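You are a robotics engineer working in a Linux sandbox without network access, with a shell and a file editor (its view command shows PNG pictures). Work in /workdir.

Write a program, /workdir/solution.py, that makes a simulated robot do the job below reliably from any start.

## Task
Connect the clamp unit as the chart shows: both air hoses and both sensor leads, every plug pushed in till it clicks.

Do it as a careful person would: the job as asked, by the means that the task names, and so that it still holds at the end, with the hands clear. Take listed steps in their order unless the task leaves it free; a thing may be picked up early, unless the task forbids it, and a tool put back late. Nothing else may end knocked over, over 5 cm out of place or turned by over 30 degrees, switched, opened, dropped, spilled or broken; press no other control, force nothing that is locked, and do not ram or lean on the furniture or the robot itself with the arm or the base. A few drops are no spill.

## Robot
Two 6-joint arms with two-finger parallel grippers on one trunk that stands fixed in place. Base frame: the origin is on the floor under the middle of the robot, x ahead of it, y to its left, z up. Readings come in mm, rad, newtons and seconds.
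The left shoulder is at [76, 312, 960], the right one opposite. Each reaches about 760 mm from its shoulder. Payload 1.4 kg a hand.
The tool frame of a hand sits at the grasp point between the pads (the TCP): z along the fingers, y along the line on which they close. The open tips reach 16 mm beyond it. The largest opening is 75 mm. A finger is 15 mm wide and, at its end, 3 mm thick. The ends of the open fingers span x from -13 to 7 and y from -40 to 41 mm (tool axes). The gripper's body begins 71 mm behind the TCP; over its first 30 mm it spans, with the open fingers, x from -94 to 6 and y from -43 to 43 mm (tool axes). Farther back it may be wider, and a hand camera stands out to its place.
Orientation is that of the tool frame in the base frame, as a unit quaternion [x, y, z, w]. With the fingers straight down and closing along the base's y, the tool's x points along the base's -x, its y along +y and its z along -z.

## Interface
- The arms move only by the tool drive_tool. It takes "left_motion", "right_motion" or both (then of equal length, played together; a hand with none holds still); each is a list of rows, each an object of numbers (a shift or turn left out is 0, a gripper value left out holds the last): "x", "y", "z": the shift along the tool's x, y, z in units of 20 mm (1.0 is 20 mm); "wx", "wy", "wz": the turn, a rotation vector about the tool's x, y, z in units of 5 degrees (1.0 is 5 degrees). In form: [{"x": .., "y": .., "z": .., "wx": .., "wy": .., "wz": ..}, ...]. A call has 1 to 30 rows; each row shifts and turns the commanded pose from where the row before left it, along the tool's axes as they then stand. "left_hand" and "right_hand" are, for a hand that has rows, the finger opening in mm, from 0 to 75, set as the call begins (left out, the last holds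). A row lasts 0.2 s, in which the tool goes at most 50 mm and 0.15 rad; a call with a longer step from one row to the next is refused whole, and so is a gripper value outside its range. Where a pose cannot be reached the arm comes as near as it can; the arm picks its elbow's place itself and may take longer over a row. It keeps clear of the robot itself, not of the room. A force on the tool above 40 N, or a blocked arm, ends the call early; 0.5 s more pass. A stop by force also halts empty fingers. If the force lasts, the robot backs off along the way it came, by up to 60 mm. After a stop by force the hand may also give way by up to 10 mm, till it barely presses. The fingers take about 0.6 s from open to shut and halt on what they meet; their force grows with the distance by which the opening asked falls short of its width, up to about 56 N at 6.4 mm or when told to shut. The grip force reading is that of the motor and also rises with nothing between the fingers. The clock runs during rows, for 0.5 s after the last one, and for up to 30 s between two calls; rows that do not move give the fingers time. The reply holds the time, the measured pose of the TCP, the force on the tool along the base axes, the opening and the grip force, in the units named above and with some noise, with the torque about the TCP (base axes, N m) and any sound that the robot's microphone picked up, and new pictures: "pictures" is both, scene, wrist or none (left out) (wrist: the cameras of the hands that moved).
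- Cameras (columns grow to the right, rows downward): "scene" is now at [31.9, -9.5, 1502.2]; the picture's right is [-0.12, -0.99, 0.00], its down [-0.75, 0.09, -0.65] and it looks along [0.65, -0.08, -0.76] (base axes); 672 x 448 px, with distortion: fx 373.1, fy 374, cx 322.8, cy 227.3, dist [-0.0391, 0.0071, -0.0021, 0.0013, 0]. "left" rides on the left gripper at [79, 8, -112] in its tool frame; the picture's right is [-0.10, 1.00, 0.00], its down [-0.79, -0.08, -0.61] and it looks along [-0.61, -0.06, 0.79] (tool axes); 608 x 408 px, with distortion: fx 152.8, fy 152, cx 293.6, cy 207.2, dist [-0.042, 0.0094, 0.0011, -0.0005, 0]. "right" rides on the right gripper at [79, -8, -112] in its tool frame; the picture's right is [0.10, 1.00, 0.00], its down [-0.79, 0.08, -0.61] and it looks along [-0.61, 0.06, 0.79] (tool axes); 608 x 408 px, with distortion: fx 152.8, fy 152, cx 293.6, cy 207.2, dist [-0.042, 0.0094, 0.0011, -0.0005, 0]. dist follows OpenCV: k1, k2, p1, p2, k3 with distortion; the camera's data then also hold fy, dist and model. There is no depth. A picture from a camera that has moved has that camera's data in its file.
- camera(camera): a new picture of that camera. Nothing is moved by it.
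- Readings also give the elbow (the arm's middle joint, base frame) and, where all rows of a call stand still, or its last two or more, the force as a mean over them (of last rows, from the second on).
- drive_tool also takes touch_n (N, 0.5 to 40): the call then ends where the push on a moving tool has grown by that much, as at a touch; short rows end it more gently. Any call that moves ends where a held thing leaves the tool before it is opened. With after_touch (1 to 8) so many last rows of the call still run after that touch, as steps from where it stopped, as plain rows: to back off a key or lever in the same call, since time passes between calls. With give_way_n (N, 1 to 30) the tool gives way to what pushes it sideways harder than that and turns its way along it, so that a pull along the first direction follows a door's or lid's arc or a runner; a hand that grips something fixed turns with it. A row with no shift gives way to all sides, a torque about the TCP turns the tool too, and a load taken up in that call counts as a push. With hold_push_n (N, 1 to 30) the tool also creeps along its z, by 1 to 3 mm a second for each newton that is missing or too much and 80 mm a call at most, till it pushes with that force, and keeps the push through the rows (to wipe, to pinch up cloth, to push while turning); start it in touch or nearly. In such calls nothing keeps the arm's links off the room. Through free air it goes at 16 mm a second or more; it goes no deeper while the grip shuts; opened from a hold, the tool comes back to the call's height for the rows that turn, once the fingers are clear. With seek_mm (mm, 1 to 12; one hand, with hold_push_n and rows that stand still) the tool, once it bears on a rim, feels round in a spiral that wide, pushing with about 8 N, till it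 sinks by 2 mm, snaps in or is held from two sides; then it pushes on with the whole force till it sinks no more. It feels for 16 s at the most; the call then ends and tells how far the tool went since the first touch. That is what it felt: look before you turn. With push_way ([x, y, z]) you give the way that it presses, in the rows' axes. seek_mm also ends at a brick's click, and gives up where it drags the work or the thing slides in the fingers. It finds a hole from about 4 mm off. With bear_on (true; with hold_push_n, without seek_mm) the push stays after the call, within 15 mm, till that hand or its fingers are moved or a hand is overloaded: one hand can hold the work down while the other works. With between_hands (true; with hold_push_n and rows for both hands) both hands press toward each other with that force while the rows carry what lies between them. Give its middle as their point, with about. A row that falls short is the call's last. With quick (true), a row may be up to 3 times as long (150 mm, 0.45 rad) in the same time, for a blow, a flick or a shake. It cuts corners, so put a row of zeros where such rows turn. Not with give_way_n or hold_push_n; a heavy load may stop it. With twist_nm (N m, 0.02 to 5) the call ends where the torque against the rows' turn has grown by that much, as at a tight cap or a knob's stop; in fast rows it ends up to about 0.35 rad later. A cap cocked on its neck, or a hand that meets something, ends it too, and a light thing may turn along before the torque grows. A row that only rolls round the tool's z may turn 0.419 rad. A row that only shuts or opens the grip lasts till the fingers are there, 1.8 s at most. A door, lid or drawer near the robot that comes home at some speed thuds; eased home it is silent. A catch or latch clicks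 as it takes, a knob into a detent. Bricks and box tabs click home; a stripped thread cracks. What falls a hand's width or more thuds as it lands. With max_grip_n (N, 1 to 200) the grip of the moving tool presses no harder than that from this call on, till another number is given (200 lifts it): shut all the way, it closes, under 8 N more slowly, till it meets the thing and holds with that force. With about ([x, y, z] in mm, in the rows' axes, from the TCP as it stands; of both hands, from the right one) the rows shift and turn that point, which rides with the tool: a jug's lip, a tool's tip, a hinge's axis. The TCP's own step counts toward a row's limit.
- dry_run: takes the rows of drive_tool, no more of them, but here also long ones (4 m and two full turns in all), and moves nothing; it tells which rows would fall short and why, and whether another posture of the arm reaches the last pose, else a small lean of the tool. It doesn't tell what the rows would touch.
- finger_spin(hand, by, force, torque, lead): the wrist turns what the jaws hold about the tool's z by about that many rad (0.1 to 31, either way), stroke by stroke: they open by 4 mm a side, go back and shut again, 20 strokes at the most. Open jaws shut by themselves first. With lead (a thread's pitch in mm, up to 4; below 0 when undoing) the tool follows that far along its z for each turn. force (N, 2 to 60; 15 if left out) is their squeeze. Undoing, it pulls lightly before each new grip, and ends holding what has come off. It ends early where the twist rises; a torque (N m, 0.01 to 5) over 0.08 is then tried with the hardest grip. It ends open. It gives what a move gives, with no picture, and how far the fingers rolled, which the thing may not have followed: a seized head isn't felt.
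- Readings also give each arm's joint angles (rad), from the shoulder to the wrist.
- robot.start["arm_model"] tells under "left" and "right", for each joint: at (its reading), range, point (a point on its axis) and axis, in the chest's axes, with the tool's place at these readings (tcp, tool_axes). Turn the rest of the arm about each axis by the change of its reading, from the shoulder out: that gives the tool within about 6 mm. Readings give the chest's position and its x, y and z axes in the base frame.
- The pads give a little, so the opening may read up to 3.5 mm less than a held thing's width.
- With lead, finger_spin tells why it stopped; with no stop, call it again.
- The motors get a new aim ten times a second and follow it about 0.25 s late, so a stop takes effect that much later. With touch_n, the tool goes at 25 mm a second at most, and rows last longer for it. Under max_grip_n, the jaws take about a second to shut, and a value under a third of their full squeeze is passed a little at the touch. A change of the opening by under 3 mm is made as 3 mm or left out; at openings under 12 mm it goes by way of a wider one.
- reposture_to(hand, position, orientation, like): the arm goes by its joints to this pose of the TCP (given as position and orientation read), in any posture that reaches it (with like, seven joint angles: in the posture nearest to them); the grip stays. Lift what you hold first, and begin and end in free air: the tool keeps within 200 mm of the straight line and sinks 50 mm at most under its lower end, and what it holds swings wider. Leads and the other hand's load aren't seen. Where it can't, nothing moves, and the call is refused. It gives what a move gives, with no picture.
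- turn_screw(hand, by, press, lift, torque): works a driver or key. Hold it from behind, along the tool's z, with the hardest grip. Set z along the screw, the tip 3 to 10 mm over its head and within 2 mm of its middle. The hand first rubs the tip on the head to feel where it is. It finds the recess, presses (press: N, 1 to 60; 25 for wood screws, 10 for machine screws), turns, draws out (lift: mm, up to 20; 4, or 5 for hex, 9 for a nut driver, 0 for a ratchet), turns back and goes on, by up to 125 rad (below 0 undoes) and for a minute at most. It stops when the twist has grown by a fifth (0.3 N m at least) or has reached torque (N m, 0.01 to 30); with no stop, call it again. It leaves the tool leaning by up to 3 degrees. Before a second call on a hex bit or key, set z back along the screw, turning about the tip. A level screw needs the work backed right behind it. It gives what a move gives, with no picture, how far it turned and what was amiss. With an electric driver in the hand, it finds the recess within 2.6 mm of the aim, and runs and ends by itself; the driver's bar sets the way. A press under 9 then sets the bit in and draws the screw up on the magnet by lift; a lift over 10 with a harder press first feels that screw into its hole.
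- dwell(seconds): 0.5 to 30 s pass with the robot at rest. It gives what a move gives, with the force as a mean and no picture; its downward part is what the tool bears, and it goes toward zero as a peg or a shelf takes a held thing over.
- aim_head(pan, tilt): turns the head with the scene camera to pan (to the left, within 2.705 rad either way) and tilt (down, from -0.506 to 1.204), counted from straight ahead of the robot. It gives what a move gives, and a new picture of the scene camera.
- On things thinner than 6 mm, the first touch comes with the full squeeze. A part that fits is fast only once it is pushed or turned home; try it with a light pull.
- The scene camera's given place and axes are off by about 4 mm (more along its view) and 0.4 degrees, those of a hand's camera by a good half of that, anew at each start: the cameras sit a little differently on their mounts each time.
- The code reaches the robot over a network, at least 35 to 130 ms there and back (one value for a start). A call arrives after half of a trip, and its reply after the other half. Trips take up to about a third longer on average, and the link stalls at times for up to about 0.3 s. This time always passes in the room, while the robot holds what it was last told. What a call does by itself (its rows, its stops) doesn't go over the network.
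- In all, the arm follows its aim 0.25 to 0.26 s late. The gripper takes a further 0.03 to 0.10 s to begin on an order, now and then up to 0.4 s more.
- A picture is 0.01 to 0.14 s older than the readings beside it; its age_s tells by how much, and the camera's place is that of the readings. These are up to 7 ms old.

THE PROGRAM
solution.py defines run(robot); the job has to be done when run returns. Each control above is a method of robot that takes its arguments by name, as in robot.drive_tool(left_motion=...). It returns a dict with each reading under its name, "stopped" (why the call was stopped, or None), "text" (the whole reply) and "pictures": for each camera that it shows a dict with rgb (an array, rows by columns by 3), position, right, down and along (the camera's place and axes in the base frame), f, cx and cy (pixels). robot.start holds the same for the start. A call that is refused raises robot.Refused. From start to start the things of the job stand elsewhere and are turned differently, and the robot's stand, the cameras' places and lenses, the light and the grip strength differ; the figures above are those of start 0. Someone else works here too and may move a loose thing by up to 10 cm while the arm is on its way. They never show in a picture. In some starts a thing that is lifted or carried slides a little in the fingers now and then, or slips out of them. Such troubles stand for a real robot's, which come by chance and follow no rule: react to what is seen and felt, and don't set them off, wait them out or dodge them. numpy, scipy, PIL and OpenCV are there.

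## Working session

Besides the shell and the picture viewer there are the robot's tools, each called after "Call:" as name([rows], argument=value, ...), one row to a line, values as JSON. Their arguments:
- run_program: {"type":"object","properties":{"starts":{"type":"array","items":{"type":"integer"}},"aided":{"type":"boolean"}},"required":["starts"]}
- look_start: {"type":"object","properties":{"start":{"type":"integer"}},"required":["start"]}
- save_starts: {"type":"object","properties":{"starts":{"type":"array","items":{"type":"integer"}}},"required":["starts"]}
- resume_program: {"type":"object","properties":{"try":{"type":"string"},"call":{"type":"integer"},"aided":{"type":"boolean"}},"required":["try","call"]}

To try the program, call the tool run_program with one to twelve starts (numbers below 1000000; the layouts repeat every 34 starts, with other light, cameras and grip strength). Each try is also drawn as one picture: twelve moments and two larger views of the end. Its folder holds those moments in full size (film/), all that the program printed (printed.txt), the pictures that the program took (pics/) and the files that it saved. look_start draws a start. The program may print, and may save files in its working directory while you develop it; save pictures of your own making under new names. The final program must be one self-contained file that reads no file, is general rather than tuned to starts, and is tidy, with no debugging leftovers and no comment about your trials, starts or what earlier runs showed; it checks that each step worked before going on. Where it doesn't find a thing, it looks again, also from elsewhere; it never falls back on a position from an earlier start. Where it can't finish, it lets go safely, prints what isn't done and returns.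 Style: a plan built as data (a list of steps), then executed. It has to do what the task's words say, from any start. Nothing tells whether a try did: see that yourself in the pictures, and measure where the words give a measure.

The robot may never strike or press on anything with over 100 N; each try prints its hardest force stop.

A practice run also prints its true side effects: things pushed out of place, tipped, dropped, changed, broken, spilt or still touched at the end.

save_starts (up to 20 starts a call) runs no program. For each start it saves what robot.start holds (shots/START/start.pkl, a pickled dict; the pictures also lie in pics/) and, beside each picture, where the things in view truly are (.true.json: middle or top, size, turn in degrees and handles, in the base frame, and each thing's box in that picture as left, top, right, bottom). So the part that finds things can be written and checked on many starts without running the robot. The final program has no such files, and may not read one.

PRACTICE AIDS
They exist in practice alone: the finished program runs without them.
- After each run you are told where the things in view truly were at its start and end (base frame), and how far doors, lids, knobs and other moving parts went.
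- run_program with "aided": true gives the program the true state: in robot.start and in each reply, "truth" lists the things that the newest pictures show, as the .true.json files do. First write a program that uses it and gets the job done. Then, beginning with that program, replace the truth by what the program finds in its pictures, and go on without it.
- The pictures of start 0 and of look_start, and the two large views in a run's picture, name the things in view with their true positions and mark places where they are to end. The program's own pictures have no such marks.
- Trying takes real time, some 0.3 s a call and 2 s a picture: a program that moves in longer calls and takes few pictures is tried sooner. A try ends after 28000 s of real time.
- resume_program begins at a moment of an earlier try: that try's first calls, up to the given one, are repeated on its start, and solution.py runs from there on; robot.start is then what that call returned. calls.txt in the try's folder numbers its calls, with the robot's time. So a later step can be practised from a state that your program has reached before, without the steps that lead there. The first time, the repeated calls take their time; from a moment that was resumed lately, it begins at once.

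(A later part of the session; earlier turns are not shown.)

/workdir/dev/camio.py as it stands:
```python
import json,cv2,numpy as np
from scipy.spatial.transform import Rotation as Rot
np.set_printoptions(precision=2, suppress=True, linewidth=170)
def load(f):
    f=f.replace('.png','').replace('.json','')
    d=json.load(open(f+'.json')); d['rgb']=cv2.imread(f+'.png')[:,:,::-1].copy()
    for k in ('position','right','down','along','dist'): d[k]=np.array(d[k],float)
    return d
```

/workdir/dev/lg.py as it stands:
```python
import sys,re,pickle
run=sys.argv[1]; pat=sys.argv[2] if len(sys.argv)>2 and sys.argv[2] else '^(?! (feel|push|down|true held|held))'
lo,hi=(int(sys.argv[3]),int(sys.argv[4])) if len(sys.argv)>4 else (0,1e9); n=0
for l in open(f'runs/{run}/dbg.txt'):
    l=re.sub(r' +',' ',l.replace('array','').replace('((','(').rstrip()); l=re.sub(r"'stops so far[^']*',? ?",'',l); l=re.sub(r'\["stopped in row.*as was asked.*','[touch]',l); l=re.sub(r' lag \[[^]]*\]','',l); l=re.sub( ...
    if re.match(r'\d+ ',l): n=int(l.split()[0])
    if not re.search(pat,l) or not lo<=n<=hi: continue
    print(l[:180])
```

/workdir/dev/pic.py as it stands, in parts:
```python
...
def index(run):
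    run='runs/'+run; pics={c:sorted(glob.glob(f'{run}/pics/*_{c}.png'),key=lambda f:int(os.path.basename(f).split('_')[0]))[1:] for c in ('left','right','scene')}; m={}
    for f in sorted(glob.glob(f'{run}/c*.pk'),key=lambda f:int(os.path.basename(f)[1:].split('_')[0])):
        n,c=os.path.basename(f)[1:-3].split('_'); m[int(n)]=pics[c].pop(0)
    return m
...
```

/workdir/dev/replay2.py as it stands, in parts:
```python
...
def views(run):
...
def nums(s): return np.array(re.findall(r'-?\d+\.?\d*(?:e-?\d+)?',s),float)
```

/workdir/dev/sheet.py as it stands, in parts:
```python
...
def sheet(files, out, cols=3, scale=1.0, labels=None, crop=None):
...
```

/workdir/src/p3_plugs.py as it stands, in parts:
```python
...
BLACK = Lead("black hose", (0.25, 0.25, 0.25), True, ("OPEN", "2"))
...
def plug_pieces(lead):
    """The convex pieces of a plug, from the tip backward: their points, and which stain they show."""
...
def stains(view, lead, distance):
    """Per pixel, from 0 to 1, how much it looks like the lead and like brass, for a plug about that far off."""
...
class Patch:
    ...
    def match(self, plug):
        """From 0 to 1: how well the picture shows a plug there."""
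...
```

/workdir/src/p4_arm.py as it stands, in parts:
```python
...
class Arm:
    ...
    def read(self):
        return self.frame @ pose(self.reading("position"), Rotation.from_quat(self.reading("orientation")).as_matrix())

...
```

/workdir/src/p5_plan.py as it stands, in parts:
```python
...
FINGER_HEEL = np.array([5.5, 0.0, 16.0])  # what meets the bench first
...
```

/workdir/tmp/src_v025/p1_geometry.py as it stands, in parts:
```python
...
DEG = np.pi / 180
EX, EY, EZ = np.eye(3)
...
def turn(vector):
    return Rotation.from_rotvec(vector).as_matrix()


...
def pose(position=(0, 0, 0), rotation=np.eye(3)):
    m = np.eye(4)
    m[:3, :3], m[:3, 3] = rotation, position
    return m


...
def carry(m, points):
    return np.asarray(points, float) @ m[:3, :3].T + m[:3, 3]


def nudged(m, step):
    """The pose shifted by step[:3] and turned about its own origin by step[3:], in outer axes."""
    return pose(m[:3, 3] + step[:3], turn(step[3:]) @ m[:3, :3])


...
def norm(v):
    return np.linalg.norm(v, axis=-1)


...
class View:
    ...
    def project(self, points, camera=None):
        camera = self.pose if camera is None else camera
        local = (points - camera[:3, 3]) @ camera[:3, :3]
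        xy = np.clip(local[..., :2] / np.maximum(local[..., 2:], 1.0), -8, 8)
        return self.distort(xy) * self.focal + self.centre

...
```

View /workdir/tmp/a.png

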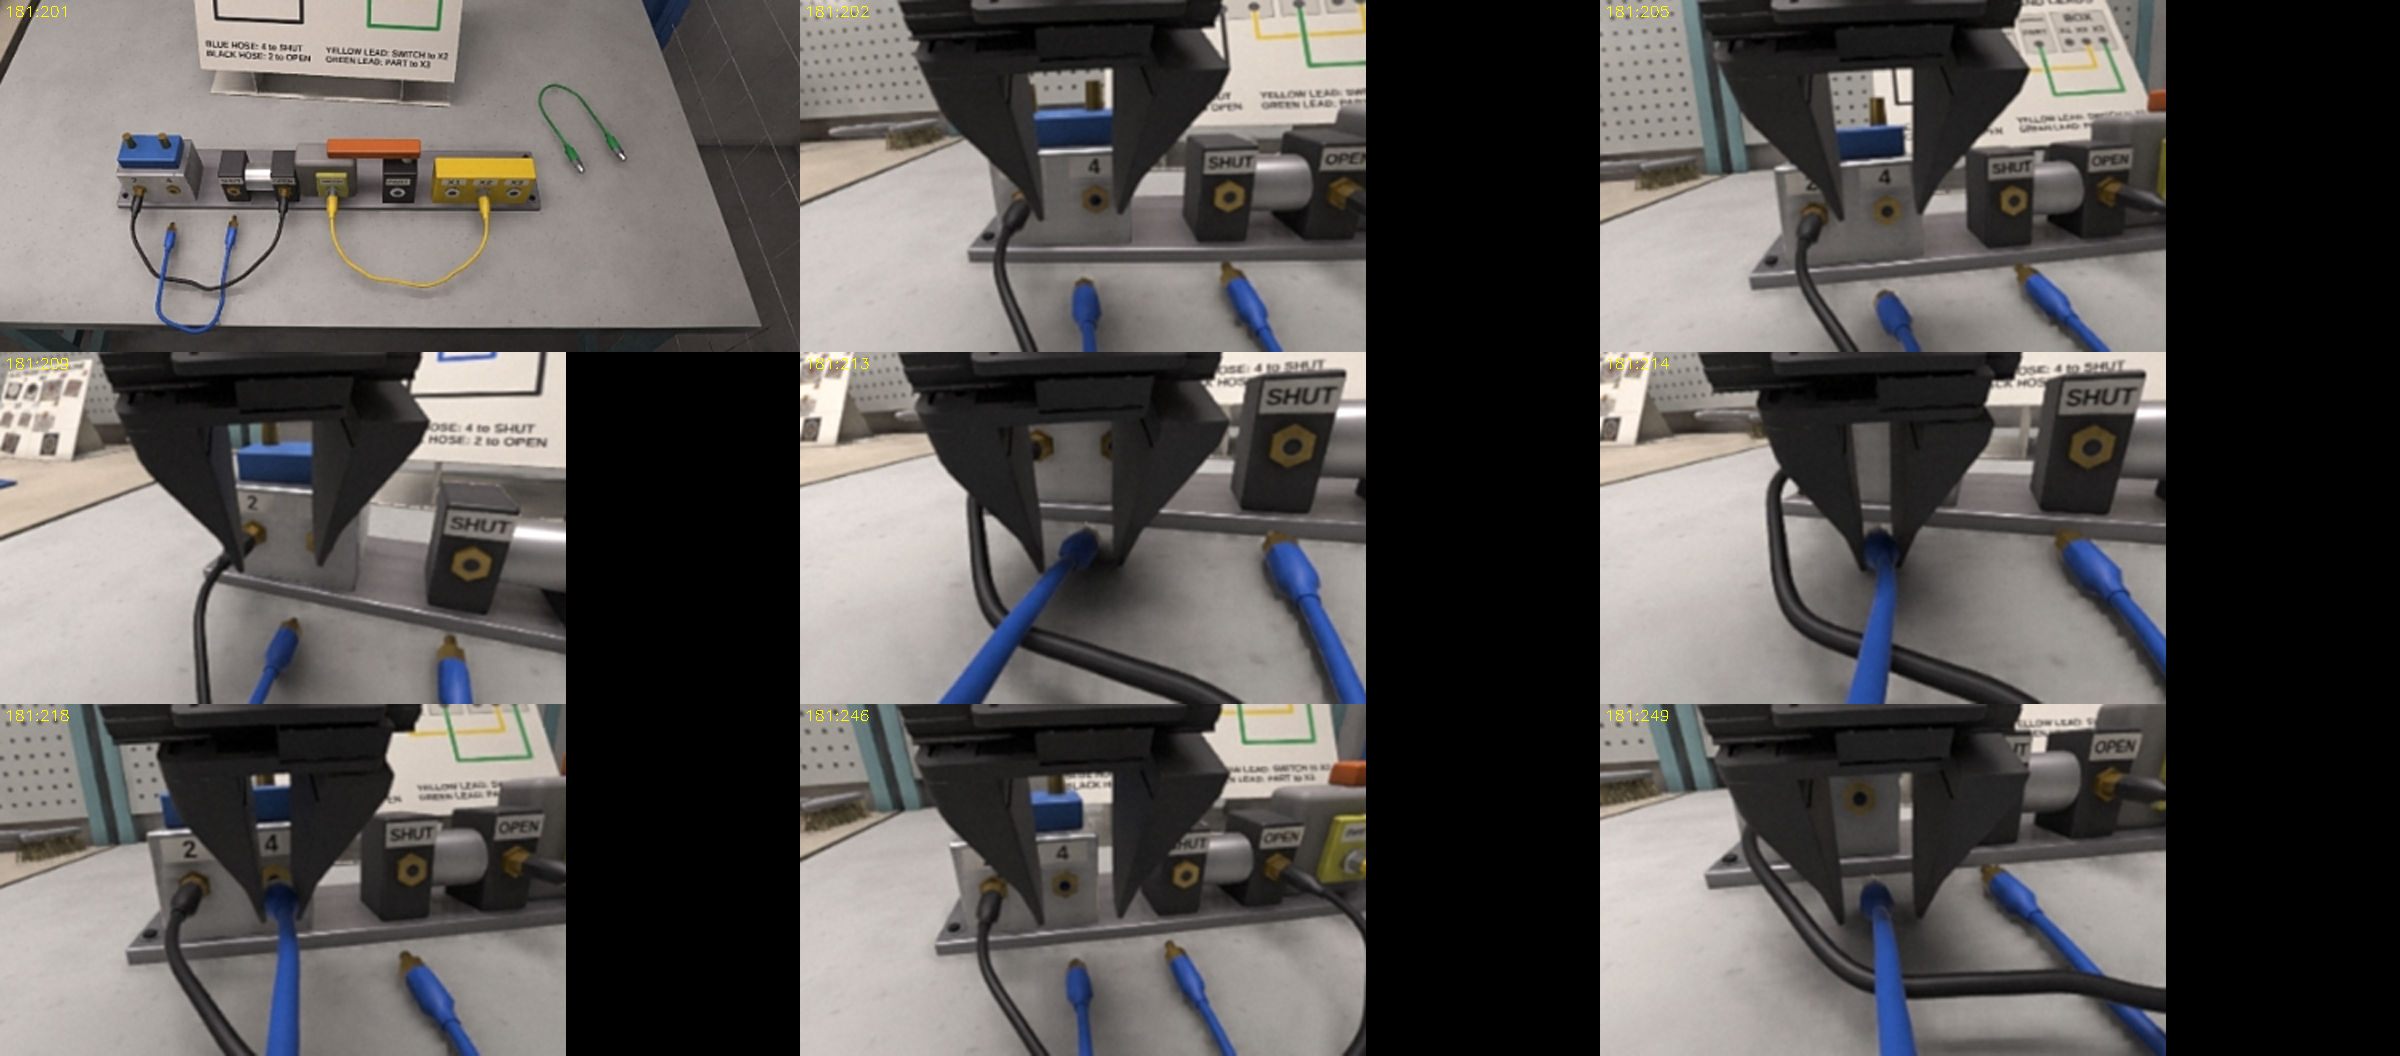

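```bash
cd /workdir; cat dev/replay2.py; cat > dev/held3.py <<'E'
exec(open('dev/held2.py').read().split("H=np.array")[0])
runs=sorted({r[0] for r in R}); out=[]
for run in runs:
    rr=[r for r in R if r[0]==run]; ref=[r[7][:3] for r in rr if r[2] in('yellow','green')]
    if len(ref)<3: continue
    m=np.median(ref,0); seen={}
    for r in rr:
        seen[r[2]]=seen.get(r[2],0)+1
        out.append((run,r[1],r[2],seen[r[2]],r[7][:3]-m,r[3],r[6]))
for c in ('black','blue','yellow','green'):
  for k in (1,2):
    e=np.array([o[4] for o in out if o[2]==c and o[3]==k]); print(c,k,len(e),'x',np.percentile(e[:,0],[0,10,50,90,100]),'z',np.percentile(e[:,2],[0,10,50,90,100]))
for o in out:
    if o[2]=='black' and abs(o[4][0])>=5: print(o[0],o[1],o[3],o[4],o[5][[0,1,4,5,6]],o[6])
E
python3 dev/held3.py 025 026 027 028
```

```text
"""Rebuilds the views of an earlier run: yields (call number, arm name or 'scene', view, arm)."""
import pickle,sys,glob,os,time,re; sys.path.insert(0,'dev')
exec(open('solution.py').read())
def say(*a): pass
from camio import load
def views(run):
    st=int(run.split('start')[1]); L=pickle.load(open(f'runs/{run}/log.pkl','rb'))
    class R: start=pickle.load(open(f'shots/{st%34}/start.pkl','rb'))
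    arms={n:Arm(R,n) for n in ('left','right')}; fresh=set(arms)
    pics={c:sorted(glob.glob(f'runs/{run}/pics/*_{c}.png'),key=lambda f:int(os.path.basename(f).split('_')[0])) for c in ('left','right','scene')}
    first={c:pics[c].pop(0) for c in pics}
    U=None; last=None
    for i,(n,k,rep) in enumerate(L):
        if 'left_position' in rep: last=rep
        for c in pics:
            if not os.path.exists(f'runs/{run}/c{i+1:03d}_{c}.pk'): continue
            f=pics[c].pop(0); p=load(f)
            if c=='scene':
                v=View(p); a=None
                if U is None:
                    U=find_unit(v); cam=v.pose
                    for b in arms.values(): b.set_frame(U)
                else: v.pose=cam; balance(v,cam)
            else:
                a=arms[c]; a.reply=dict(last,pictures={c:p})
                if c in fresh:
                    fresh.remove(c); a.mount=camera_mount(View(load(first[c])),inverse(a.read)@a.frame@View(p).given,75.0)
                v=a.look()
            v.f=f; v.U=U; v.truth=rep.get('truth')
            yield i+1,c,v,a
def nums(s): return np.array(re.findall(r'-?\d+\.?\d*(?:e-?\d+)?',s),float)
black 1 47 x [-1.5  0.3  2.5  6.5 11. ] z [-2. -2. -1.  0.  1.]
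black 2 47 x [-2.  -1.   2.5  6.7 14. ] z [-2. -1.  0.  1.  2.]
blue 1 47 x [-2.5 -1.5  1.5  4.2  8.5] z [-3.  -2.  -0.5  0.5  2. ]
blue 2 47 x [-7.  -2.   0.   2.9  5. ] z [-2.  -1.   0.   1.   4.5]
yellow 1 47 x [-7.5 -1.9  0.   0.5  1.5] z [-2.5 -1.2  0.   0.5  2.5]
yellow 2 46 x [-2.  -1.   0.   1.5  4.5] z [-1.5 -0.8 -0.   0.5  0.5]
green 1 47 x [-2.  -1.2  0.   1.7  7. ] z [-1.  -1.   0.   0.   0.5]
green 2 47 x [-3.  -1.5 -0.5  1.   1.5] z [-0.5  0.   1.   1.5  2. ]
025_start36/ 24 1 [ 5.  0. -0.] [-91.9 -26.5 -84.   28.    0. ] None
025_start36/ 55 2 [7. 0. 1.] [-153.9  331.    79.4   28.     0. ] None
025_start53/ 53 2 [6. 0. 1.] [-87.3 327.7  59.6  28.    0. ] None
026_start149 27 1 [ 5.5  0.  -1. ] [-45.9 114.2 -87.   28.    0. ] None
026_start149 57 2 [ 5.5 -1.  -1. ] [-78.  329.2  58.3  28.    0. ] None
026_start151 57 2 [10.  -1.5 -2. ] [-145.9  334.6   77.2   28.     0. ] None
026_start151 159 3 [ 7.  -0.5 -2. ] [-159.4  332.5   81.4   28.     0. ] None
026_start152 25 1 [ 8.5 -1.  -2. ] [-70.4  -3.  -77.7  28.    0. ] None
026_start152 147 2 [ 6.5 -1.  -2. ] [-163.1  331.8   82.    28.    -9. ] None
026_start156 58 2 [ 9.5 -2.  -1. ] [-128.1  330.4   71.5   28.     0. ] None
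026_start160 28 1 [ 5.  1. -2.] [-46.8  -9.2 -88.1  28.    0. ] None
027_start170 28 1 [ 5.5 -0.5  0. ] [-136.   -60.2 -102.4   28.     0. ] None
028_start152 27 1 [ 8.  0. -1.] [-70.3  -3.3 -77.7  28.    0. ] 0.93
028_start152 63 2 [ 6. -1. -1.] [-153.7  332.6   79.5   28.    -9. ] 0.95
028_start176 27 1 [11. -1. -2.] [-40.   84.7 -85.9  35.    9. ] 0.95
028_start176 98 2 [14.  0. -2.] [-33.1  48.3 -52.6  42.    0. ] 0.93
028_start184 26 1 [ 8.5  0.  -1. ] [-71.6 -22.6 -82.9  28.    0. ] 0.92
028_start184 56 2 [ 6.5 -1.   0. ] [-125.7  332.2   70.6   28.     0. ] 0.94
028_start188 22 1 [ 9.5  0.  -0.5] [-39.2 120.2 -83.4  42.   18. ] 0.95
028_start188 136 2 [10.5  0.  -0.5] [-59.5 -22.1 -85.4  28.    0. ] 0.94
```

```bash
cd /workdir; export OMP_NUM_THREADS=1 OPENBLAS_NUM_THREADS=1; python3 dev/lg.py 028_start176 '^(?! (feel|push|down))' 15 28 | cut -c1-150; python3 dev/lg.py 028_start188 '^(?! (feel|push|down))' 10 23 | cut -c1-150; cat dev/sheet.py; sed -n 60,129p src/p1_geometry.py
```

```text
17 touch 0.49 sunk -0.9 at [-42.64 91.7 17.2] F [-1.5, 0.9, 3.3] w 34.9 0.0 [touch]
 refit 0 0.93
 between [-41.4 89.7 7.3 -0.1 -87.4] miss [-0.6 7. 0.1 0.1 -0.6 -1.2]
22 touch 0.46 sunk -1.0 at [-45.04 100.64 17.3] F [0.4, 0.5, 3.2] w 34.9 0.1 [touch]
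 refit 0 0.95
 between [-42.1 88.7 7.2 -0. -86.1] miss [0.9 -3. -0. -0.3 -1.2 0.8]
23 shut at [-42.54 100.64 17.4] F [-2.3, 0.8, 0.8] w 12.8 51.3
 held [-3.5 0. 13.43] [-0.82 -0. 0.57]
27 front 0.78 tip [-12.8 0.76 4.19] at [-54.66 60.38 62.5] F [0.7, -0.2, 0.4] w 12.8 51.4
 true held [5. 1. -2.] 88.0 90
28 front 0.78 tip [-10.84 1.32 1.69] at [-52.46 61.11 60.07] F [-3.1, 2.2, 0.8] w 12.8 51.1
 true held [4. 1. -1.] 89.0 91
 eased [-4.72 0.15 -2.32] [0.58 -1.7 1.79] False
13 hover 0.58 at [-47.44 131.16 80.27] F [-0.1, 0.3, 1.0] w 35.0 0.1
 found black hose [([-40., 121.4, 7.3, -0.5, -84.]), 0.96)]
17 touch 0.59 sunk -0.7 at [-45.05 132.01 16.06] F [0.4, 2.6, 2.5] w 35.0 0.1 [touch]
 refit 0 0.95
 between [-41.9 125.4 7.2 -0.1 -79.9] miss [-2.1 1.9 0.1 0.8 -0.2 4.1]
18 shut at [-45.25 132.12 16.06] F [-0.4, 0.0, 2.2] w 12.7 53.1
 held [-1.33 -0. 12.44] [-0.74 -0. 0.68]
22 front 0.74 tip [-10.46 -1.16 4.38] at [-51.1 59.37 61.73] F [-0.9, -0.3, -1.1] w 12.7 52.6
 true held [8. -1. -1.] 91.0 91
23 front 0.72 tip [-9.41 -0.27 3.55] at [-50.19 59.82 61.01] F [-1.3, 1.4, 0.4] w 12.7 53.4
 true held [8. -1. -1.] 91.0 91
 eased [-1.09 0.39 -2.] [1.25 -1.25 -0.47] False
import sys, cv2, numpy as np
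def sheet(files, out, cols=3, scale=1.0, labels=None, crop=None):
    ims=[]
    for i,f in enumerate(files):
        im=cv2.imread(f) if isinstance(f,str) else f
        if crop: im=im[crop[1]:crop[3],crop[0]:crop[2]]
        if scale!=1: im=cv2.resize(im,None,fx=scale,fy=scale,interpolation=cv2.INTER_AREA if scale<1 else cv2.INTER_CUBIC)
        im=im.copy()
        cv2.putText(im,str(labels[i]) if labels else (f[-30:] if isinstance(f,str) else str(i)),(4,16),0,0.5,(0,0,255) if im.mean()>200 else (0,255,255),1)
        ims.append(im)
    h=max(i.shape[0] for i in ims); w=max(i.shape[1] for i in ims)
    rows=(len(ims)+cols-1)//cols
    S=np.zeros((rows*h,cols*w,3),np.uint8)
    for i,im in enumerate(ims):
        S[(i//cols)*h:(i//cols)*h+im.shape[0],(i%cols)*w:(i%cols)*w+im.shape[1]]=im
    cv2.imwrite(out,S)
if __name__=='__main__':
    sheet(sys.argv[4:],sys.argv[1],int(sys.argv[2]),float(sys.argv[3]))
def wrap(angle):
    return (angle + np.pi) % (2 * np.pi) - np.pi


def level(heading):
    return np.array([np.cos(heading), np.sin(heading), 0.0])


def heading_of(v):
    return float(np.arctan2(v[1], v[0]))


class View:
    """A picture with its lens and the camera's pose, which a fit may later correct."""

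    def __init__(self, picture):
        self.rgb = cv2.GaussianBlur(picture["rgb"].astype(np.float32), (0, 0), 0.6)
        self.size = np.array(self.rgb.shape[1::-1])
        self.focal = np.array([picture["f"], picture.get("fy", picture["f"])])
        self.centre = np.array([picture["cx"], picture["cy"]])
        self.dist = np.asarray(picture.get("dist", np.zeros(5)), float)
        u, _, v = np.linalg.svd(np.array([picture["right"], picture["down"], picture["along"]]).T)
        self.given = pose(picture["position"], u @ v)
        self.pose = self.given
        self.hidden = np.zeros(self.rgb.shape[:2], np.uint8)
        self.stained = {}

    def distort(self, xy):
        k1, k2, p1, p2, k3 = self.dist
        x, y = xy[..., 0], xy[..., 1]
        r = np.minimum(x * x + y * y, 7)
        g = 1 + r * (k1 + r * (k2 + r * k3))
        return np.stack([x * g + 2 * p1 * x * y + p2 * (r + 2 * x * x),
                         y * g + p1 * (r + 2 * y * y) + 2 * p2 * x * y], -1)

    def project(self, points, camera=None):
        camera = self.pose if camera is None else camera
        local = (points - camera[:3, 3]) @ camera[:3, :3]
        xy = np.clip(local[..., :2] / np.maximum(local[..., 2:], 1.0), -8, 8)
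        return self.distort(xy) * self.focal + self.centre

    def rays(self, pixels, camera=None):
        camera = self.pose if camera is None else camera
        target = (pixels - self.centre) / self.focal
        xy = target.copy()
        for _ in range(8):
            xy += target - self.distort(xy)
        return np.concatenate([xy, np.ones_like(xy[..., :1])], -1) @ camera[:3, :3].T

    def colours(self, pixels, image=None):
        image = self.rgb if image is None else image
        at = [pixels[..., 1], pixels[..., 0]]
        return np.stack([map_coordinates(image[..., c], at, order=1, mode="nearest")
                         for c in range(image.shape[2])], -1)

    def stains(self, lead, distance):
        if lead not in self.stained:
            self.stained[lead] = stains(self, lead, distance)
        return self.stained[lead]

    def shows(self, pixels):
        inside = ((pixels > 2) & (pixels < self.size - 3)).all(-1)
        at = np.clip(np.rint(pixels), 0, self.size - 1).astype(int)
        return inside & (self.hidden[at[..., 1], at[..., 0]] == 0)

    def hide(self, points, camera, margin=2):
        """Marks the outline of a convex body as hidden."""
        mask = np.zeros_like(self.hidden)
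        cv2.fillConvexPoly(mask, cv2.convexHull(np.rint(self.project(points, camera)).astype(np.int32)), 1)
        self.hidden |= cv2.dilate(mask, np.ones((2 * margin + 1,) * 2, np.uint8))
```

```bash
cd /workdir; export OMP_NUM_THREADS=1 OPENBLAS_NUM_THREADS=1; cat > dev/t_black.py <<'E'
exec(open('dev/replay2.py').read())
from sheet import sheet
def overlay(v,lead,plug,sc=7,half=34):
    c=v.project(plug[:3,3][None])[0]; x0,y0=(c-half).astype(int)
    im=cv2.imread(v.f)[y0:y0+2*half,x0:x0+2*half].astype(float); im=np.clip(255*(im/255)**0.6,0,255).astype(np.uint8)
    st=v.stains(lead,norm(plug[:3,3]-v.pose[:3,3]))[y0:y0+2*half,x0:x0+2*half]; hid=v.hidden[y0:y0+2*half,x0:x0+2*half]
    st=(np.dstack([st[...,0],st[...,1]+0.3*hid,st[...,1]]).clip(0,1)*255).astype(np.uint8)
    out=[]
    for a in (im,st):
        a=cv2.resize(a,None,fx=sc,fy=sc,interpolation=cv2.INTER_CUBIC)
        for pts,_ in plug_pieces(lead):
            h=cv2.convexHull(((v.project(carry(plug,pts))-(x0,y0)+0.5)*sc).astype(np.int32)); cv2.polylines(a,[h],True,(0,255,0),1)
        out.append(cv2.rotate(a,cv2.ROTATE_180))
    return np.vstack(out)
if __name__=='__main__':
  ims=[];lab=[]
  for a in sys.argv[1:]:
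    run,ns=a.split(':'); ns=[int(n) for n in ns.split(',')]
    txt=open(f'runs/{run}/dbg.txt').read()
    for n,c,v,arm in views(run):
        if n in ns:
            part=txt[re.search(rf'^{n} (hover|touch)',txt,re.M).start():]
            g=nums(re.search(r'(found black hose|between)(.*)',part)[2])[:5]
            if ' touch' in part[:10]:
                sunk=-carry(v.hand,FINGER_HEEL)[2]; v.pose=nudged(v.pose,np.r_[0,0,sunk,0,0,0])
            plug=pose(g[:3],turn(g[4]*DEG*EZ)@turn(g[3]*DEG*EY))
            ims.append(overlay(v,BLACK,plug)); lab.append(f'{run[9:]}:{n}')
        if n>=max(ns): break
  sheet(ims,'tmp/a.png',5,1,lab)
E
for r in 176 152 184 182; do python3 dev/lg.py 028_start$r 'hover|touch|shut' 5 27 | cut -c1-30 | tr '\n' ';'; echo; done
```

```text
13 hover 0.54 at [-44.81 97.88;17 touch 0.49 sunk -0.9 at [-4;22 touch 0.46 sunk -1.0 at [-4;23 shut at [-42.54 100.64 17.4;
13 hover 0.58 at [-71.98 11.31;17 touch 0.59 sunk -1.6 at [-7;22 touch 0.55 sunk -1.4 at [-7;23 shut at [-72.96 9.08 18.08];
13 hover 0.67 at [-73.32 -17.0;17 touch 0.51 sunk -0.5 at [-7;21 touch 0.57 sunk -0.4 at [-7;22 shut at [-73.8 -11.23 17.] ;
13 hover 0.68 at [-80.18 87.96;16 touch 0.72 sunk -0.5 at [-7;17 shut at [-78.54 79.43 17.53;
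```

```bash
cd /workdir; export OMP_NUM_THREADS=1 OPENBLAS_NUM_THREADS=1; python3 dev/t_black.py 028_start176:13,17,22 028_start188:13,17 028_start152:13,22 028_start184:21 028_start182:13,16
```

```text
(no output)
```

View /workdir/tmp/a.png

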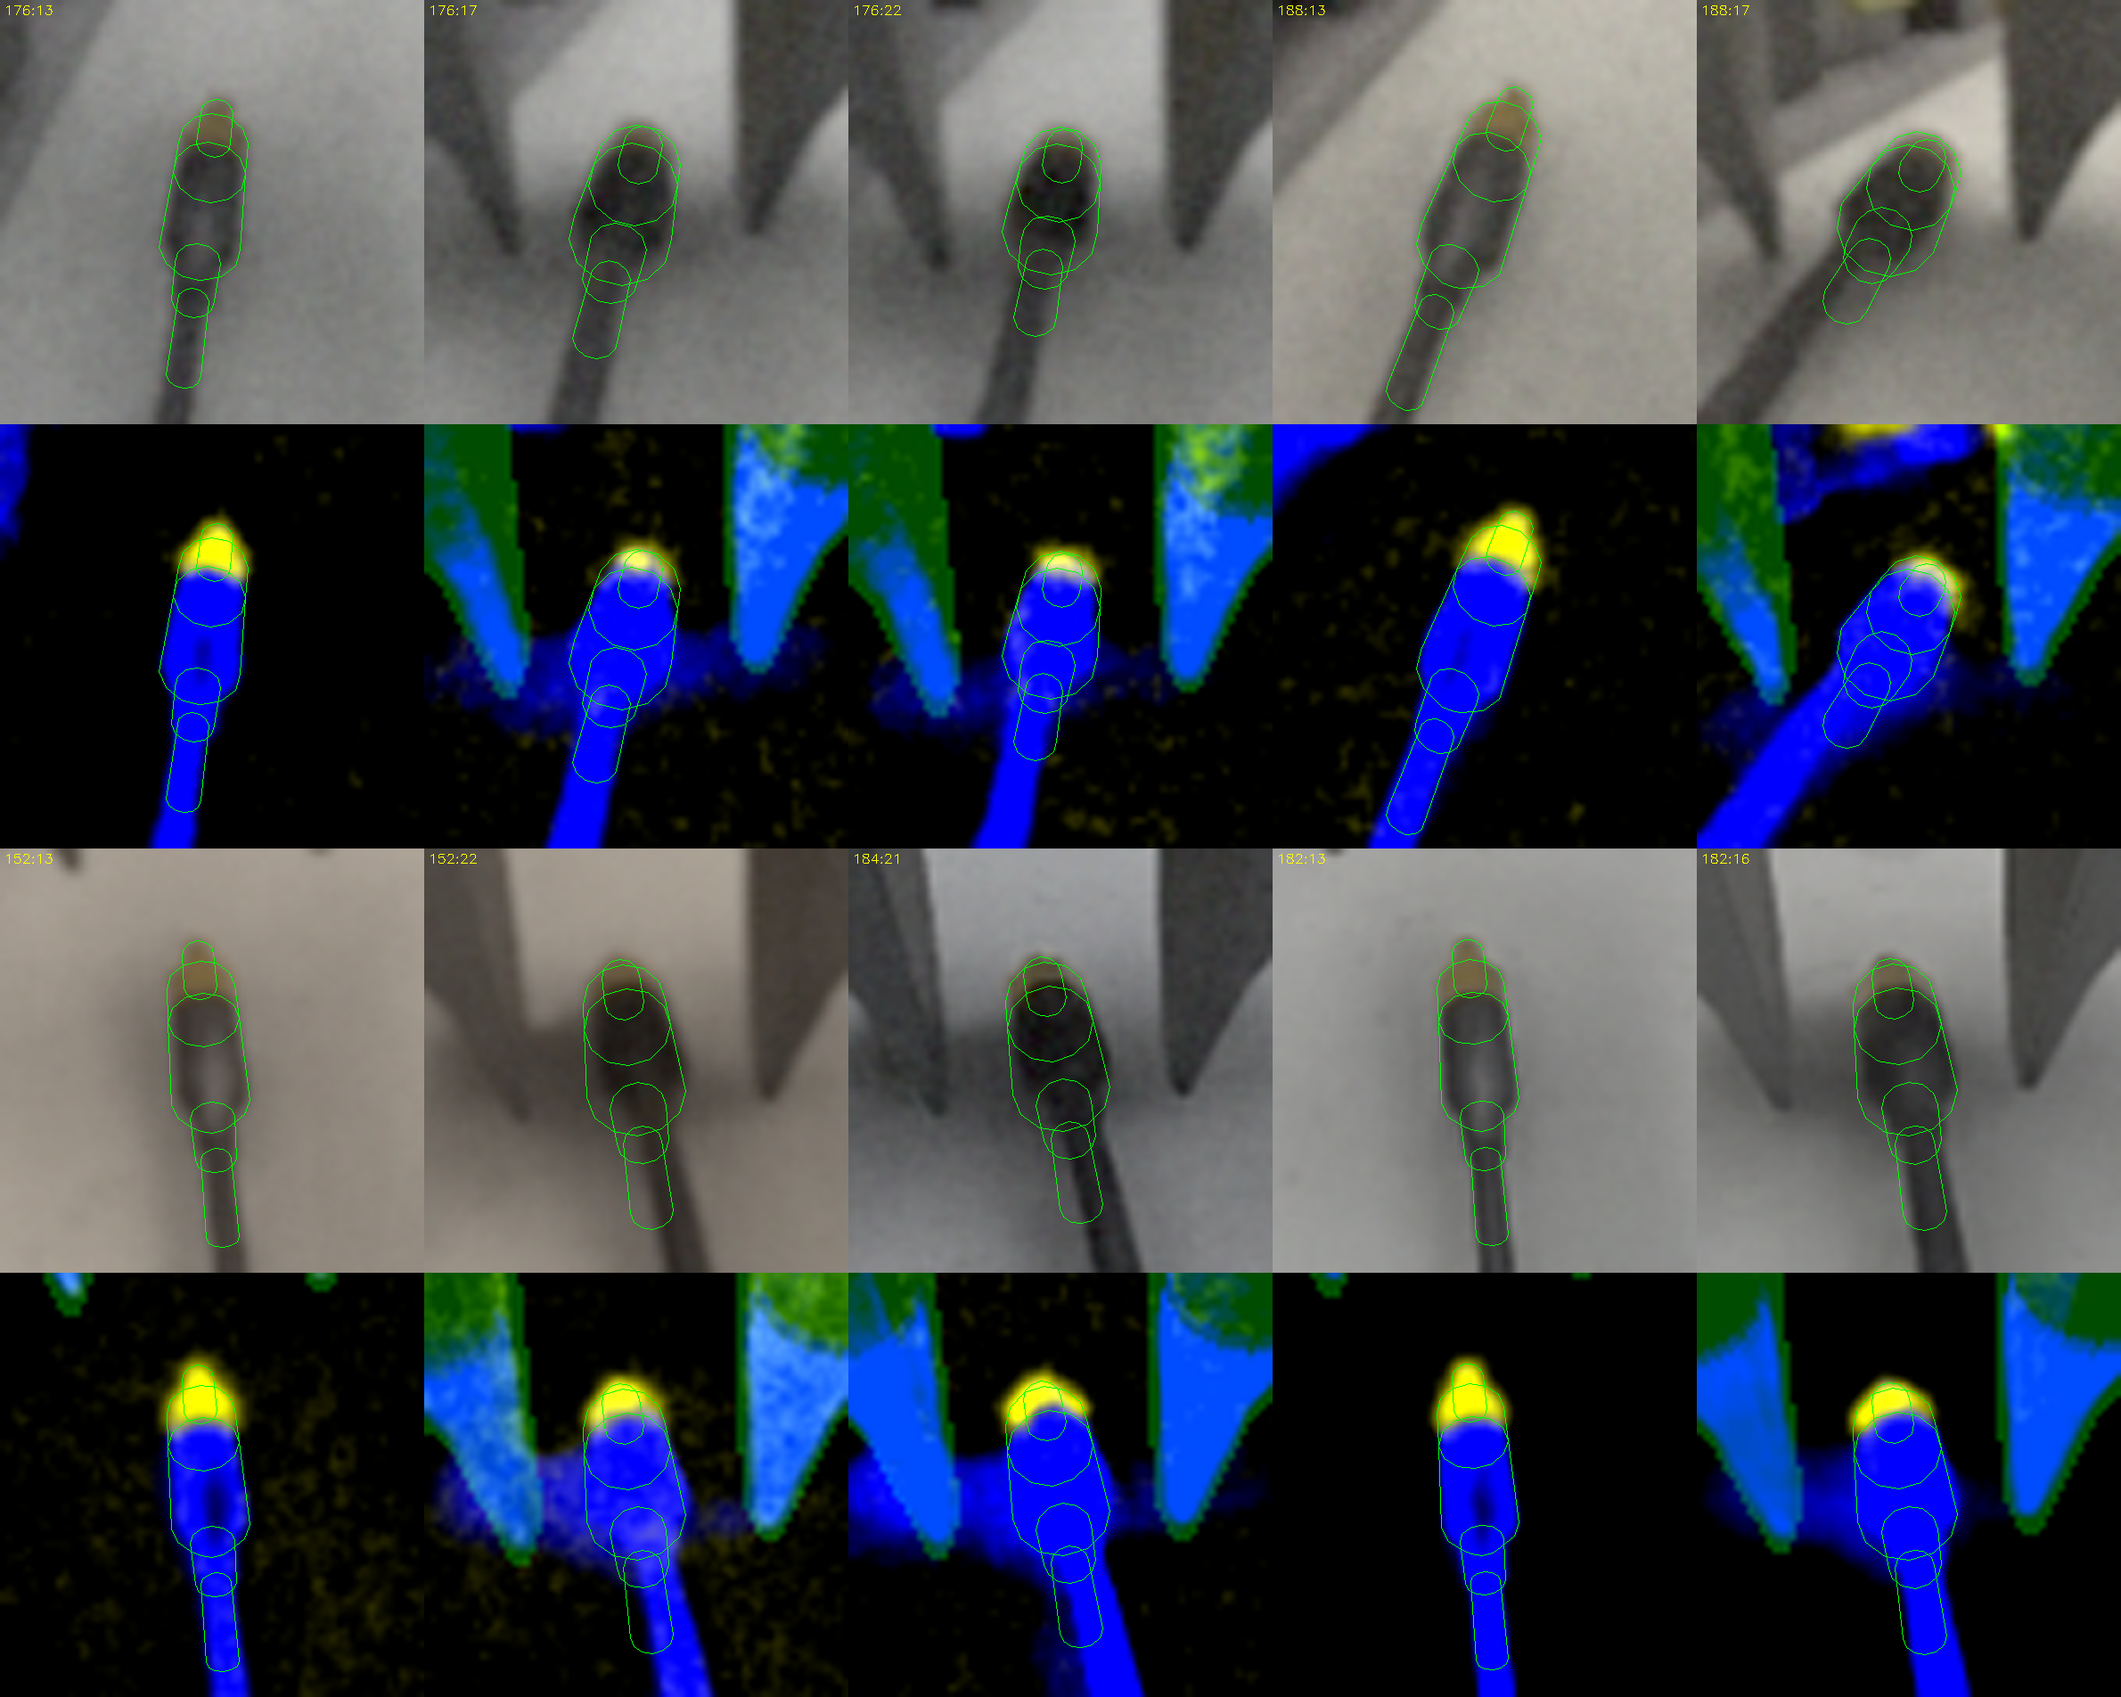

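```bash
cd /workdir; python3 - <<'E'
import pickle
L=pickle.load(open('runs/028_start176/log.pkl','rb'))
for n,k,r in L:
    if r.get('truth'):
        for t in r['truth']: print({a:b for a,b in t.items() if a not in('box','boxes')})
        break
E
grep -m1 ^unit runs/028_start176/dbg.txt
```

```text
{'name': 'blue air hose', 'centre': [624.0, 335.0, 744.0], 'corners': [[564.0, 282.0, 747.0], [668.0, 310.0, 743.0], [661.0, 375.0, 743.0], [547.0, 356.0, 747.0]], 'top_z': 747.0}
{'name': 'blue hose plug', 'centre': [521.0, 350.0, 747.0], 'size': [15.0, 15.0, 57.0], 'yaw': -77.0, 'tilt': 90, 'foot_top_z': [737.0, 757.0]}
{'name': 'blue hose plug', 'centre': [538.0, 276.0, 747.0], 'size': [15.0, 15.0, 57.0], 'yaw': -77.0, 'tilt': 90, 'foot_top_z': [737.0, 757.0]}
{'name': 'black air hose', 'centre': [464.0, 138.0, 744.0], 'corners': [[472.0, -25.0, 747.0], [472.0, -25.0, 747.0], [457.0, 301.0, 747.0], [457.0, 301.0, 747.0]], 'top_z': 747.0}
{'name': 'black hose plug', 'centre': [456.0, 327.0, 747.0], 'size': [15.0, 15.0, 57.0], 'yaw': 3.0, 'tilt': 90, 'foot_top_z': [737.0, 757.0]}
{'name': 'black hose plug', 'centre': [473.0, -52.0, 747.0], 'size': [15.0, 15.0, 57.0], 'yaw': 3.0, 'tilt': 90, 'foot_top_z': [737.0, 757.0]}
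{'name': 'yellow sensor lead', 'centre': [406.0, -369.0, 744.0], 'corners': [[406.0, -532.0, 747.0], [406.0, -532.0, 747.0], [407.0, -206.0, 747.0], [407.0, -206.0, 747.0]], 'top_z': 747.0}
{'name': 'yellow sensor plug', 'centre': [407.0, -180.0, 747.0], 'size': [15.0, 15.0, 57.0], 'yaw': 0.0, 'tilt': 90, 'foot_top_z': [737.0, 757.0]}
{'name': 'yellow sensor plug', 'centre': [406.0, -559.0, 747.0], 'size': [15.0, 15.0, 57.0], 'yaw': 0.0, 'tilt': 90, 'foot_top_z': [737.0, 757.0]}
{'name': 'green sensor lead', 'centre': [629.0, -519.0, 744.0], 'corners': [[568.0, -571.0, 747.0], [682.0, -530.0, 742.0], [673.0, -489.0, 742.0], [553.0, -496.0, 747.0]], 'top_z': 747.0}
{'name': 'green sensor plug', 'centre': [527.0, -502.0, 747.0], 'size': [15.0, 15.0, 57.0], 'yaw': -78.0, 'tilt': 90, 'foot_top_z': [737.0, 757.0]}
{'name': 'green sensor plug', 'centre': [542.0, -576.0, 747.0], 'size': [15.0, 15.0, 57.0], 'yaw': -78.0, 'tilt': 90, 'foot_top_z': [737.0, 757.0]}
unit [ 518.38 -132.2   740.  ] 0.18776638154926026
```

```bash
cd /workdir; cat > dev/held4.py <<'E'
import sys,glob,re,pickle,numpy as np
np.set_printoptions(precision=1,suppress=True,linewidth=200)
def nums(s): return np.array([float(x) for x in re.findall(r'-?\d+\.?\d*',s)])
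SY=np.array([275,225,135,60,-10,-105,-230,-275]); R=[]
for pre in sys.argv[1:]:
  for f in sorted(glob.glob(f'runs/{pre}*/dbg.txt')):
    txt=open(f).read(); u=nums(re.search(r'^unit(.*)',txt,re.M)[1]); h=np.radians(u[3]); Ru=np.array([[np.cos(h),-np.sin(h)],[np.sin(h),np.cos(h)]])
    L=pickle.load(open(f[:-7]+'log.pkl','rb')); T=[r['truth'] for n,k,r in L if r.get('truth')]
    if not T: continue
    P=np.array([(np.array(t['centre'][:2])-u[:2])@Ru for t in T[-1] if 'plug' in t['name'] and t['centre'][2]>780])
    if len(P)<5: continue
    ys=SY[np.abs(P[:,1:2]-SY).argmin(1)]; a,b=np.polyfit(ys,P[:,0]+14,1); oy=np.mean(P[:,1]-ys)
    def fix(p): return np.array([p[0]-b-a*p[1],p[1]-oy+a*p[0]])
    truth=plan=None;n=0
    for l in txt.split('\n'):
        s=l.strip()
        if re.match(r'\d+ ',s): n=int(s.split()[0])
        if s.startswith('truth'): truth=nums(s); truth=truth[:len(truth)//5*5].reshape(-1,5)
        elif s.startswith('plan') and 'uncross' not in s and ' None ' not in s:
            A=nums(s[s.index('['):]); plan=dict(run=f[5:17],c=s.split()[1],arm=s.split()[4],p=A[:5],lean=A[5],skew=A[6],k=0)
            t=truth[np.argmin(np.linalg.norm(truth[:,:2]-A[:2],axis=1))]; plan['t']=fix(t)
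        elif not plan: continue
        elif s.startswith('found') and 'hov' not in plan and len(nums(s))>5: plan['hov']=nums(s)[:5]
        elif ' touch ' in s: plan['sunk']=nums(s)[2]; plan['Fz']=nums(s[s.index(' F '):])[2]; plan['k']+=1; plan['share']=nums(s)[1]
        elif s.startswith('between'): plan['btw']=nums(s)[:5]; plan['miss']=nums(s)[5:8]
        elif ' shut ' in s: plan['w']=nums(s[s.index(' w '):])[0]
        elif s.startswith('held'): plan['held']=nums(s)[:3]
        elif ' front ' in s: plan['front']=nums(s[s.index(' at '):])[:3]
        elif s.startswith('true held'):
            e=nums(s); y=plan['front'][1]; d=np.array([np.cos(np.radians(plan['hov'][4])),np.sin(np.radians(plan['hov'][4]))])
            plan.update(n=n,e=np.array([e[0]-b-a*y,e[1]-oy,e[2]]),eh=(plan['t']-plan['hov'][:2])@d-4.5,eb=(plan['t']-plan['btw'][:2])@d-4.5,m=plan['miss'][:2]@d); R.append(plan); plan=None
if __name__=='__main__':
  for c in ('black','blue','yellow','green'):
    rr=[r for r in R if r['c']==c and abs(r['eh'])<20]
    print(c,len(rr),*[f"{k} {np.percentile([r[k] if k!='e' else r[k][0] for r in rr],[0,10,50,90,100])}" for k in ('eh','eb','e','sunk')])
  for r in R:
    if r['e'][0]>5.5: print(r['run'],r['n'],r['c'],r['arm'],'lean',r['lean'],'hov %.1f touch %.1f miss %.1f'%(r['eh'],r['eb'],r['m']),'held',r['e'],'sunk',r['sunk'],'Fz',r['Fz'],'k',r['k'],'w',r['w'])
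E
python3 dev/held4.py 025 026 027 028
```

```text
black 100 eh [-2.5 -1.3  0.3  1.4 13.5] eb [-5.6  0.4  2.5  5.2 11.2] e [-4.5 -0.3  1.   4.4 13.2] sunk [-5.8 -1.6 -0.7  0.4  2.7]
blue 106 eh [-6.4 -5.4 -0.6  0.9  4.1] eb [-7.2 -5.5 -1.   2.3  8.5] e [-7.4 -3.7 -0.6  1.3  3. ] sunk [-5.  -1.1  0.   0.9  1.7]
yellow 96 eh [-16.   -1.3   0.2   1.2   1.9] eb [-11.4  -3.3  -0.8   1.7   2.8] e [-7.7 -2.5 -0.5  1.   4.9] sunk [-4.  -2.5 -0.7  0.2  1.2]
green 96 eh [-19.5 -14.4  -0.8   0.7   4.6] eb [-10.4  -2.9  -0.1   2.6   5.7] e [-3.5 -1.6 -0.4  0.9  6.3] sunk [-4.8 -2.5 -0.6  0.3  0.9]
026_start152 25 black left lean 28.0 hov -0.1 touch 6.8 miss -2.2 held [ 7.  -0.9 -1. ] sunk -1.5 Fz 4.6 k 2 w 12.5
027_start158 251 green right lean 28.0 hov -11.5 touch -10.4 miss -0.0 held [ 6.3 -0.7  0. ] sunk -2.9 Fz 3.8 k 1 w 12.8
027_start176 28 black left lean 28.0 hov 6.1 touch 9.7 miss -1.6 held [ 6.9 -0.  -2. ] sunk -0.9 Fz 3.0 k 2 w 12.8
028_start152 27 black left lean 28.0 hov -0.0 touch 5.5 miss 0.1 held [ 6.9  0.2 -1. ] sunk -1.4 Fz 3.2 k 2 w 12.5
028_start176 27 black left lean 35.0 hov 1.0 touch 6.7 miss 3.1 held [10.2 -1.3 -2. ] sunk -1.0 Fz 3.2 k 2 w 12.8
028_start176 98 black left lean 42.0 hov 1.7 touch 11.2 miss 3.2 held [13.2 -0.3 -2. ] sunk -0.7 Fz 4.3 k 2 w 12.5
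028_start188 22 black left lean 42.0 hov 1.4 touch 5.6 miss -2.1 held [ 7.6 -0.3 -1. ] sunk -0.7 Fz 2.5 k 1 w 12.7
028_start188 136 black left lean 28.0 hov -0.8 touch 4.3 miss 3.4 held [ 8.6 -0.3 -1. ] sunk -1.1 Fz 3.3 k 2 w 12.6
```

```bash
cd /workdir; cat > dev/held5.py <<'E'
import sys
exec(open('dev/held4.py').read().split("if __name__")[0])
R=[r for r in R if abs(r['e'][2])<3.5]
for name,sel in [(c,lambda r,c=c:r['c']==c) for c in ('black','blue','yellow','green')]+[('lean>28',lambda r:r['lean']>28),('k>1',lambda r:r['k']>1),('unanch',lambda r:r['share']<=0.5),('all',lambda r:True)]:
    rr=[r for r in R if sel(r)]
    e=np.array([r['e'][0] for r in rr]); m=np.array([r['m'] for r in rr]); D=np.array([r['eb']-r['eh'] for r in rr])
    et=e-0.6*m; eh=et-D
    print(name,len(rr),'now %.1f±%.1f'%(e.mean(),e.std()),*['w%.1f: %.1f±%.1f [%.0f %.0f]'%(w,x.mean(),x.std(),x.min(),x.max()) for w in (0,.5,.7,1) for x in [et*(1-w)+eh*w]])
for r in R:
    et=r['e'][0]-0.6*r['m']; eh=et-(r['eb']-r['eh'])
    if abs(eh)>5: print(r['run'],r['n'],r['c'],'lean',r['lean'],'et %.1f eh %.1f'%(et,eh),'k',r['k'],'share',r['share'],'sunk',r['sunk'],r['hov'][[0,1,4]])
E
python3 dev/held5.py 025 026 027 028
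```

```text
black 98 now 1.8±2.4 w0.0: 2.1±2.4 [-2 11] w0.5: 0.9±1.9 [-2 7] w0.7: 0.4±1.8 [-3 6] w1.0: -0.3±1.8 [-4 7]
blue 97 now -0.5±1.5 w0.0: -0.8±1.7 [-6 3] w0.5: -0.9±1.7 [-6 3] w0.7: -1.0±1.9 [-6 3] w1.0: -1.1±2.2 [-8 4]
yellow 96 now -0.5±1.6 w0.0: -0.5±1.6 [-9 4] w0.5: -0.1±1.5 [-7 4] w0.7: 0.0±1.6 [-6 4] w1.0: 0.2±1.9 [-5 5]
green 96 now -0.2±1.4 w0.0: -0.2±1.5 [-3 6] w0.5: -1.7±3.0 [-10 6] w0.7: -2.3±4.1 [-14 6] w1.0: -3.2±5.7 [-21 5]
lean>28 19 now 1.9±4.1 w0.0: 1.5±3.8 [-2 11] w0.5: 0.6±2.7 [-2 7] w0.7: 0.2±2.5 [-4 6] w1.0: -0.4±2.4 [-7 5]
k>1 47 now 2.2±3.6 w0.0: 2.1±3.5 [-9 11] w0.5: 0.1±3.6 [-10 7] w0.7: -0.7±4.1 [-14 5] w1.0: -2.0±4.9 [-21 4]
unanch 111 now 0.3±2.1 w0.0: 0.2±2.2 [-4 8] w0.5: -0.1±2.4 [-8 6] w0.7: -0.2±2.7 [-11 6] w1.0: -0.4±3.4 [-17 7]
all 387 now 0.1±2.0 w0.0: 0.1±2.2 [-9 11] w0.5: -0.5±2.3 [-10 7] w0.7: -0.7±2.7 [-14 6] w1.0: -1.1±3.6 [-21 7]
025_start36/ 246 green lean 28.0 et -0.9 eh -18.3 k 1 share 0.96 sunk -1.3 [  23.5 -443.7   81. ]
025_start51/ 235 green lean 28.0 et -0.0 eh -15.0 k 1 share 0.66 sunk -0.5 [   8.3 -414.1   93.2]
025_start53/ 236 green lean 28.0 et 1.1 eh -14.9 k 1 share 0.5 sunk -0.0 [ -53.8 -395.5   78.4]
025_start54/ 55 black lean 28.0 et 3.0 eh 7.2 k 1 share 0.41 sunk 2.7 [-131.1  322.9   70.5]
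025_start60/ 245 green lean 28.0 et 2.3 eh -15.0 k 1 share 0.7 sunk -0.1 [  -8.1 -450.    73.7]
026_start152 323 green lean 28.0 et -3.0 eh -17.6 k 1 share 0.78 sunk -0.8 [ -85.9 -432.1   71.9]
026_start159 237 green lean 28.0 et -0.5 eh -16.5 k 2 share 0.77 sunk -1.5 [ -41.1 -448.4   70.2]
026_start167 248 green lean 28.0 et 0.1 eh -20.6 k 2 share 0.83 sunk -2.5 [  -7.2 -470.1   71. ]
027_start158 251 green lean 28.0 et 6.3 eh 5.2 k 1 share 0.0 sunk -2.9 [   1.1 -480.6 -145.3]
027_start159 268 green lean 28.0 et 0.2 eh -14.8 k 1 share 0.68 sunk -1.4 [ -40.4 -442.8   71.1]
027_start170 178 blue lean 28.0 et -2.0 eh -8.0 k 2 share 0.0 sunk -2.2 [  7.3 460.5 -65.8]
027_start172 249 green lean 28.0 et -1.1 eh -15.7 k 1 share 1.0 sunk -0.4 [  24.  -441.8   83.7]
027_start174 247 green lean 28.0 et 0.1 eh -17.0 k 2 share 1.0 sunk -2.5 [  64.8 -457.4   87.2]
027_start175 194 blue lean 42.0 et 2.5 eh -6.6 k 1 share 0.45 sunk -0.7 [-32.6 179.3  13. ]
027_start175 246 green lean 28.0 et 1.5 eh -13.8 k 1 share 0.9 sunk -1.9 [  41.1 -424.8   80.5]
027_start179 169 blue lean 28.0 et 0.2 eh -5.3 k 2 share 0.0 sunk -5.0 [ 27.  440.4 -81.9]
028_start181 487 blue lean 28.0 et -5.5 eh -5.5 k 1 share 0.61 sunk -0.0 [-54.4 225.5   0.3]
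028_start181 626 blue lean 28.0 et -5.8 eh -5.8 k 1 share 0.59 sunk 0.1 [-50.3 223.8  -1.5]
028_start185 259 green lean 28.0 et -1.3 eh -16.2 k 1 share 0.56 sunk 0.9 [   3.6 -407.9   92.9]
028_start186 249 green lean 28.0 et 0.3 eh -15.4 k 1 share 0.71 sunk -1.3 [ -80.3 -432.9   73. ]
028_start187 260 green lean 28.0 et 0.4 eh -16.5 k 1 share 0.49 sunk 0.1 [   6.6 -422.7   92.8]
```

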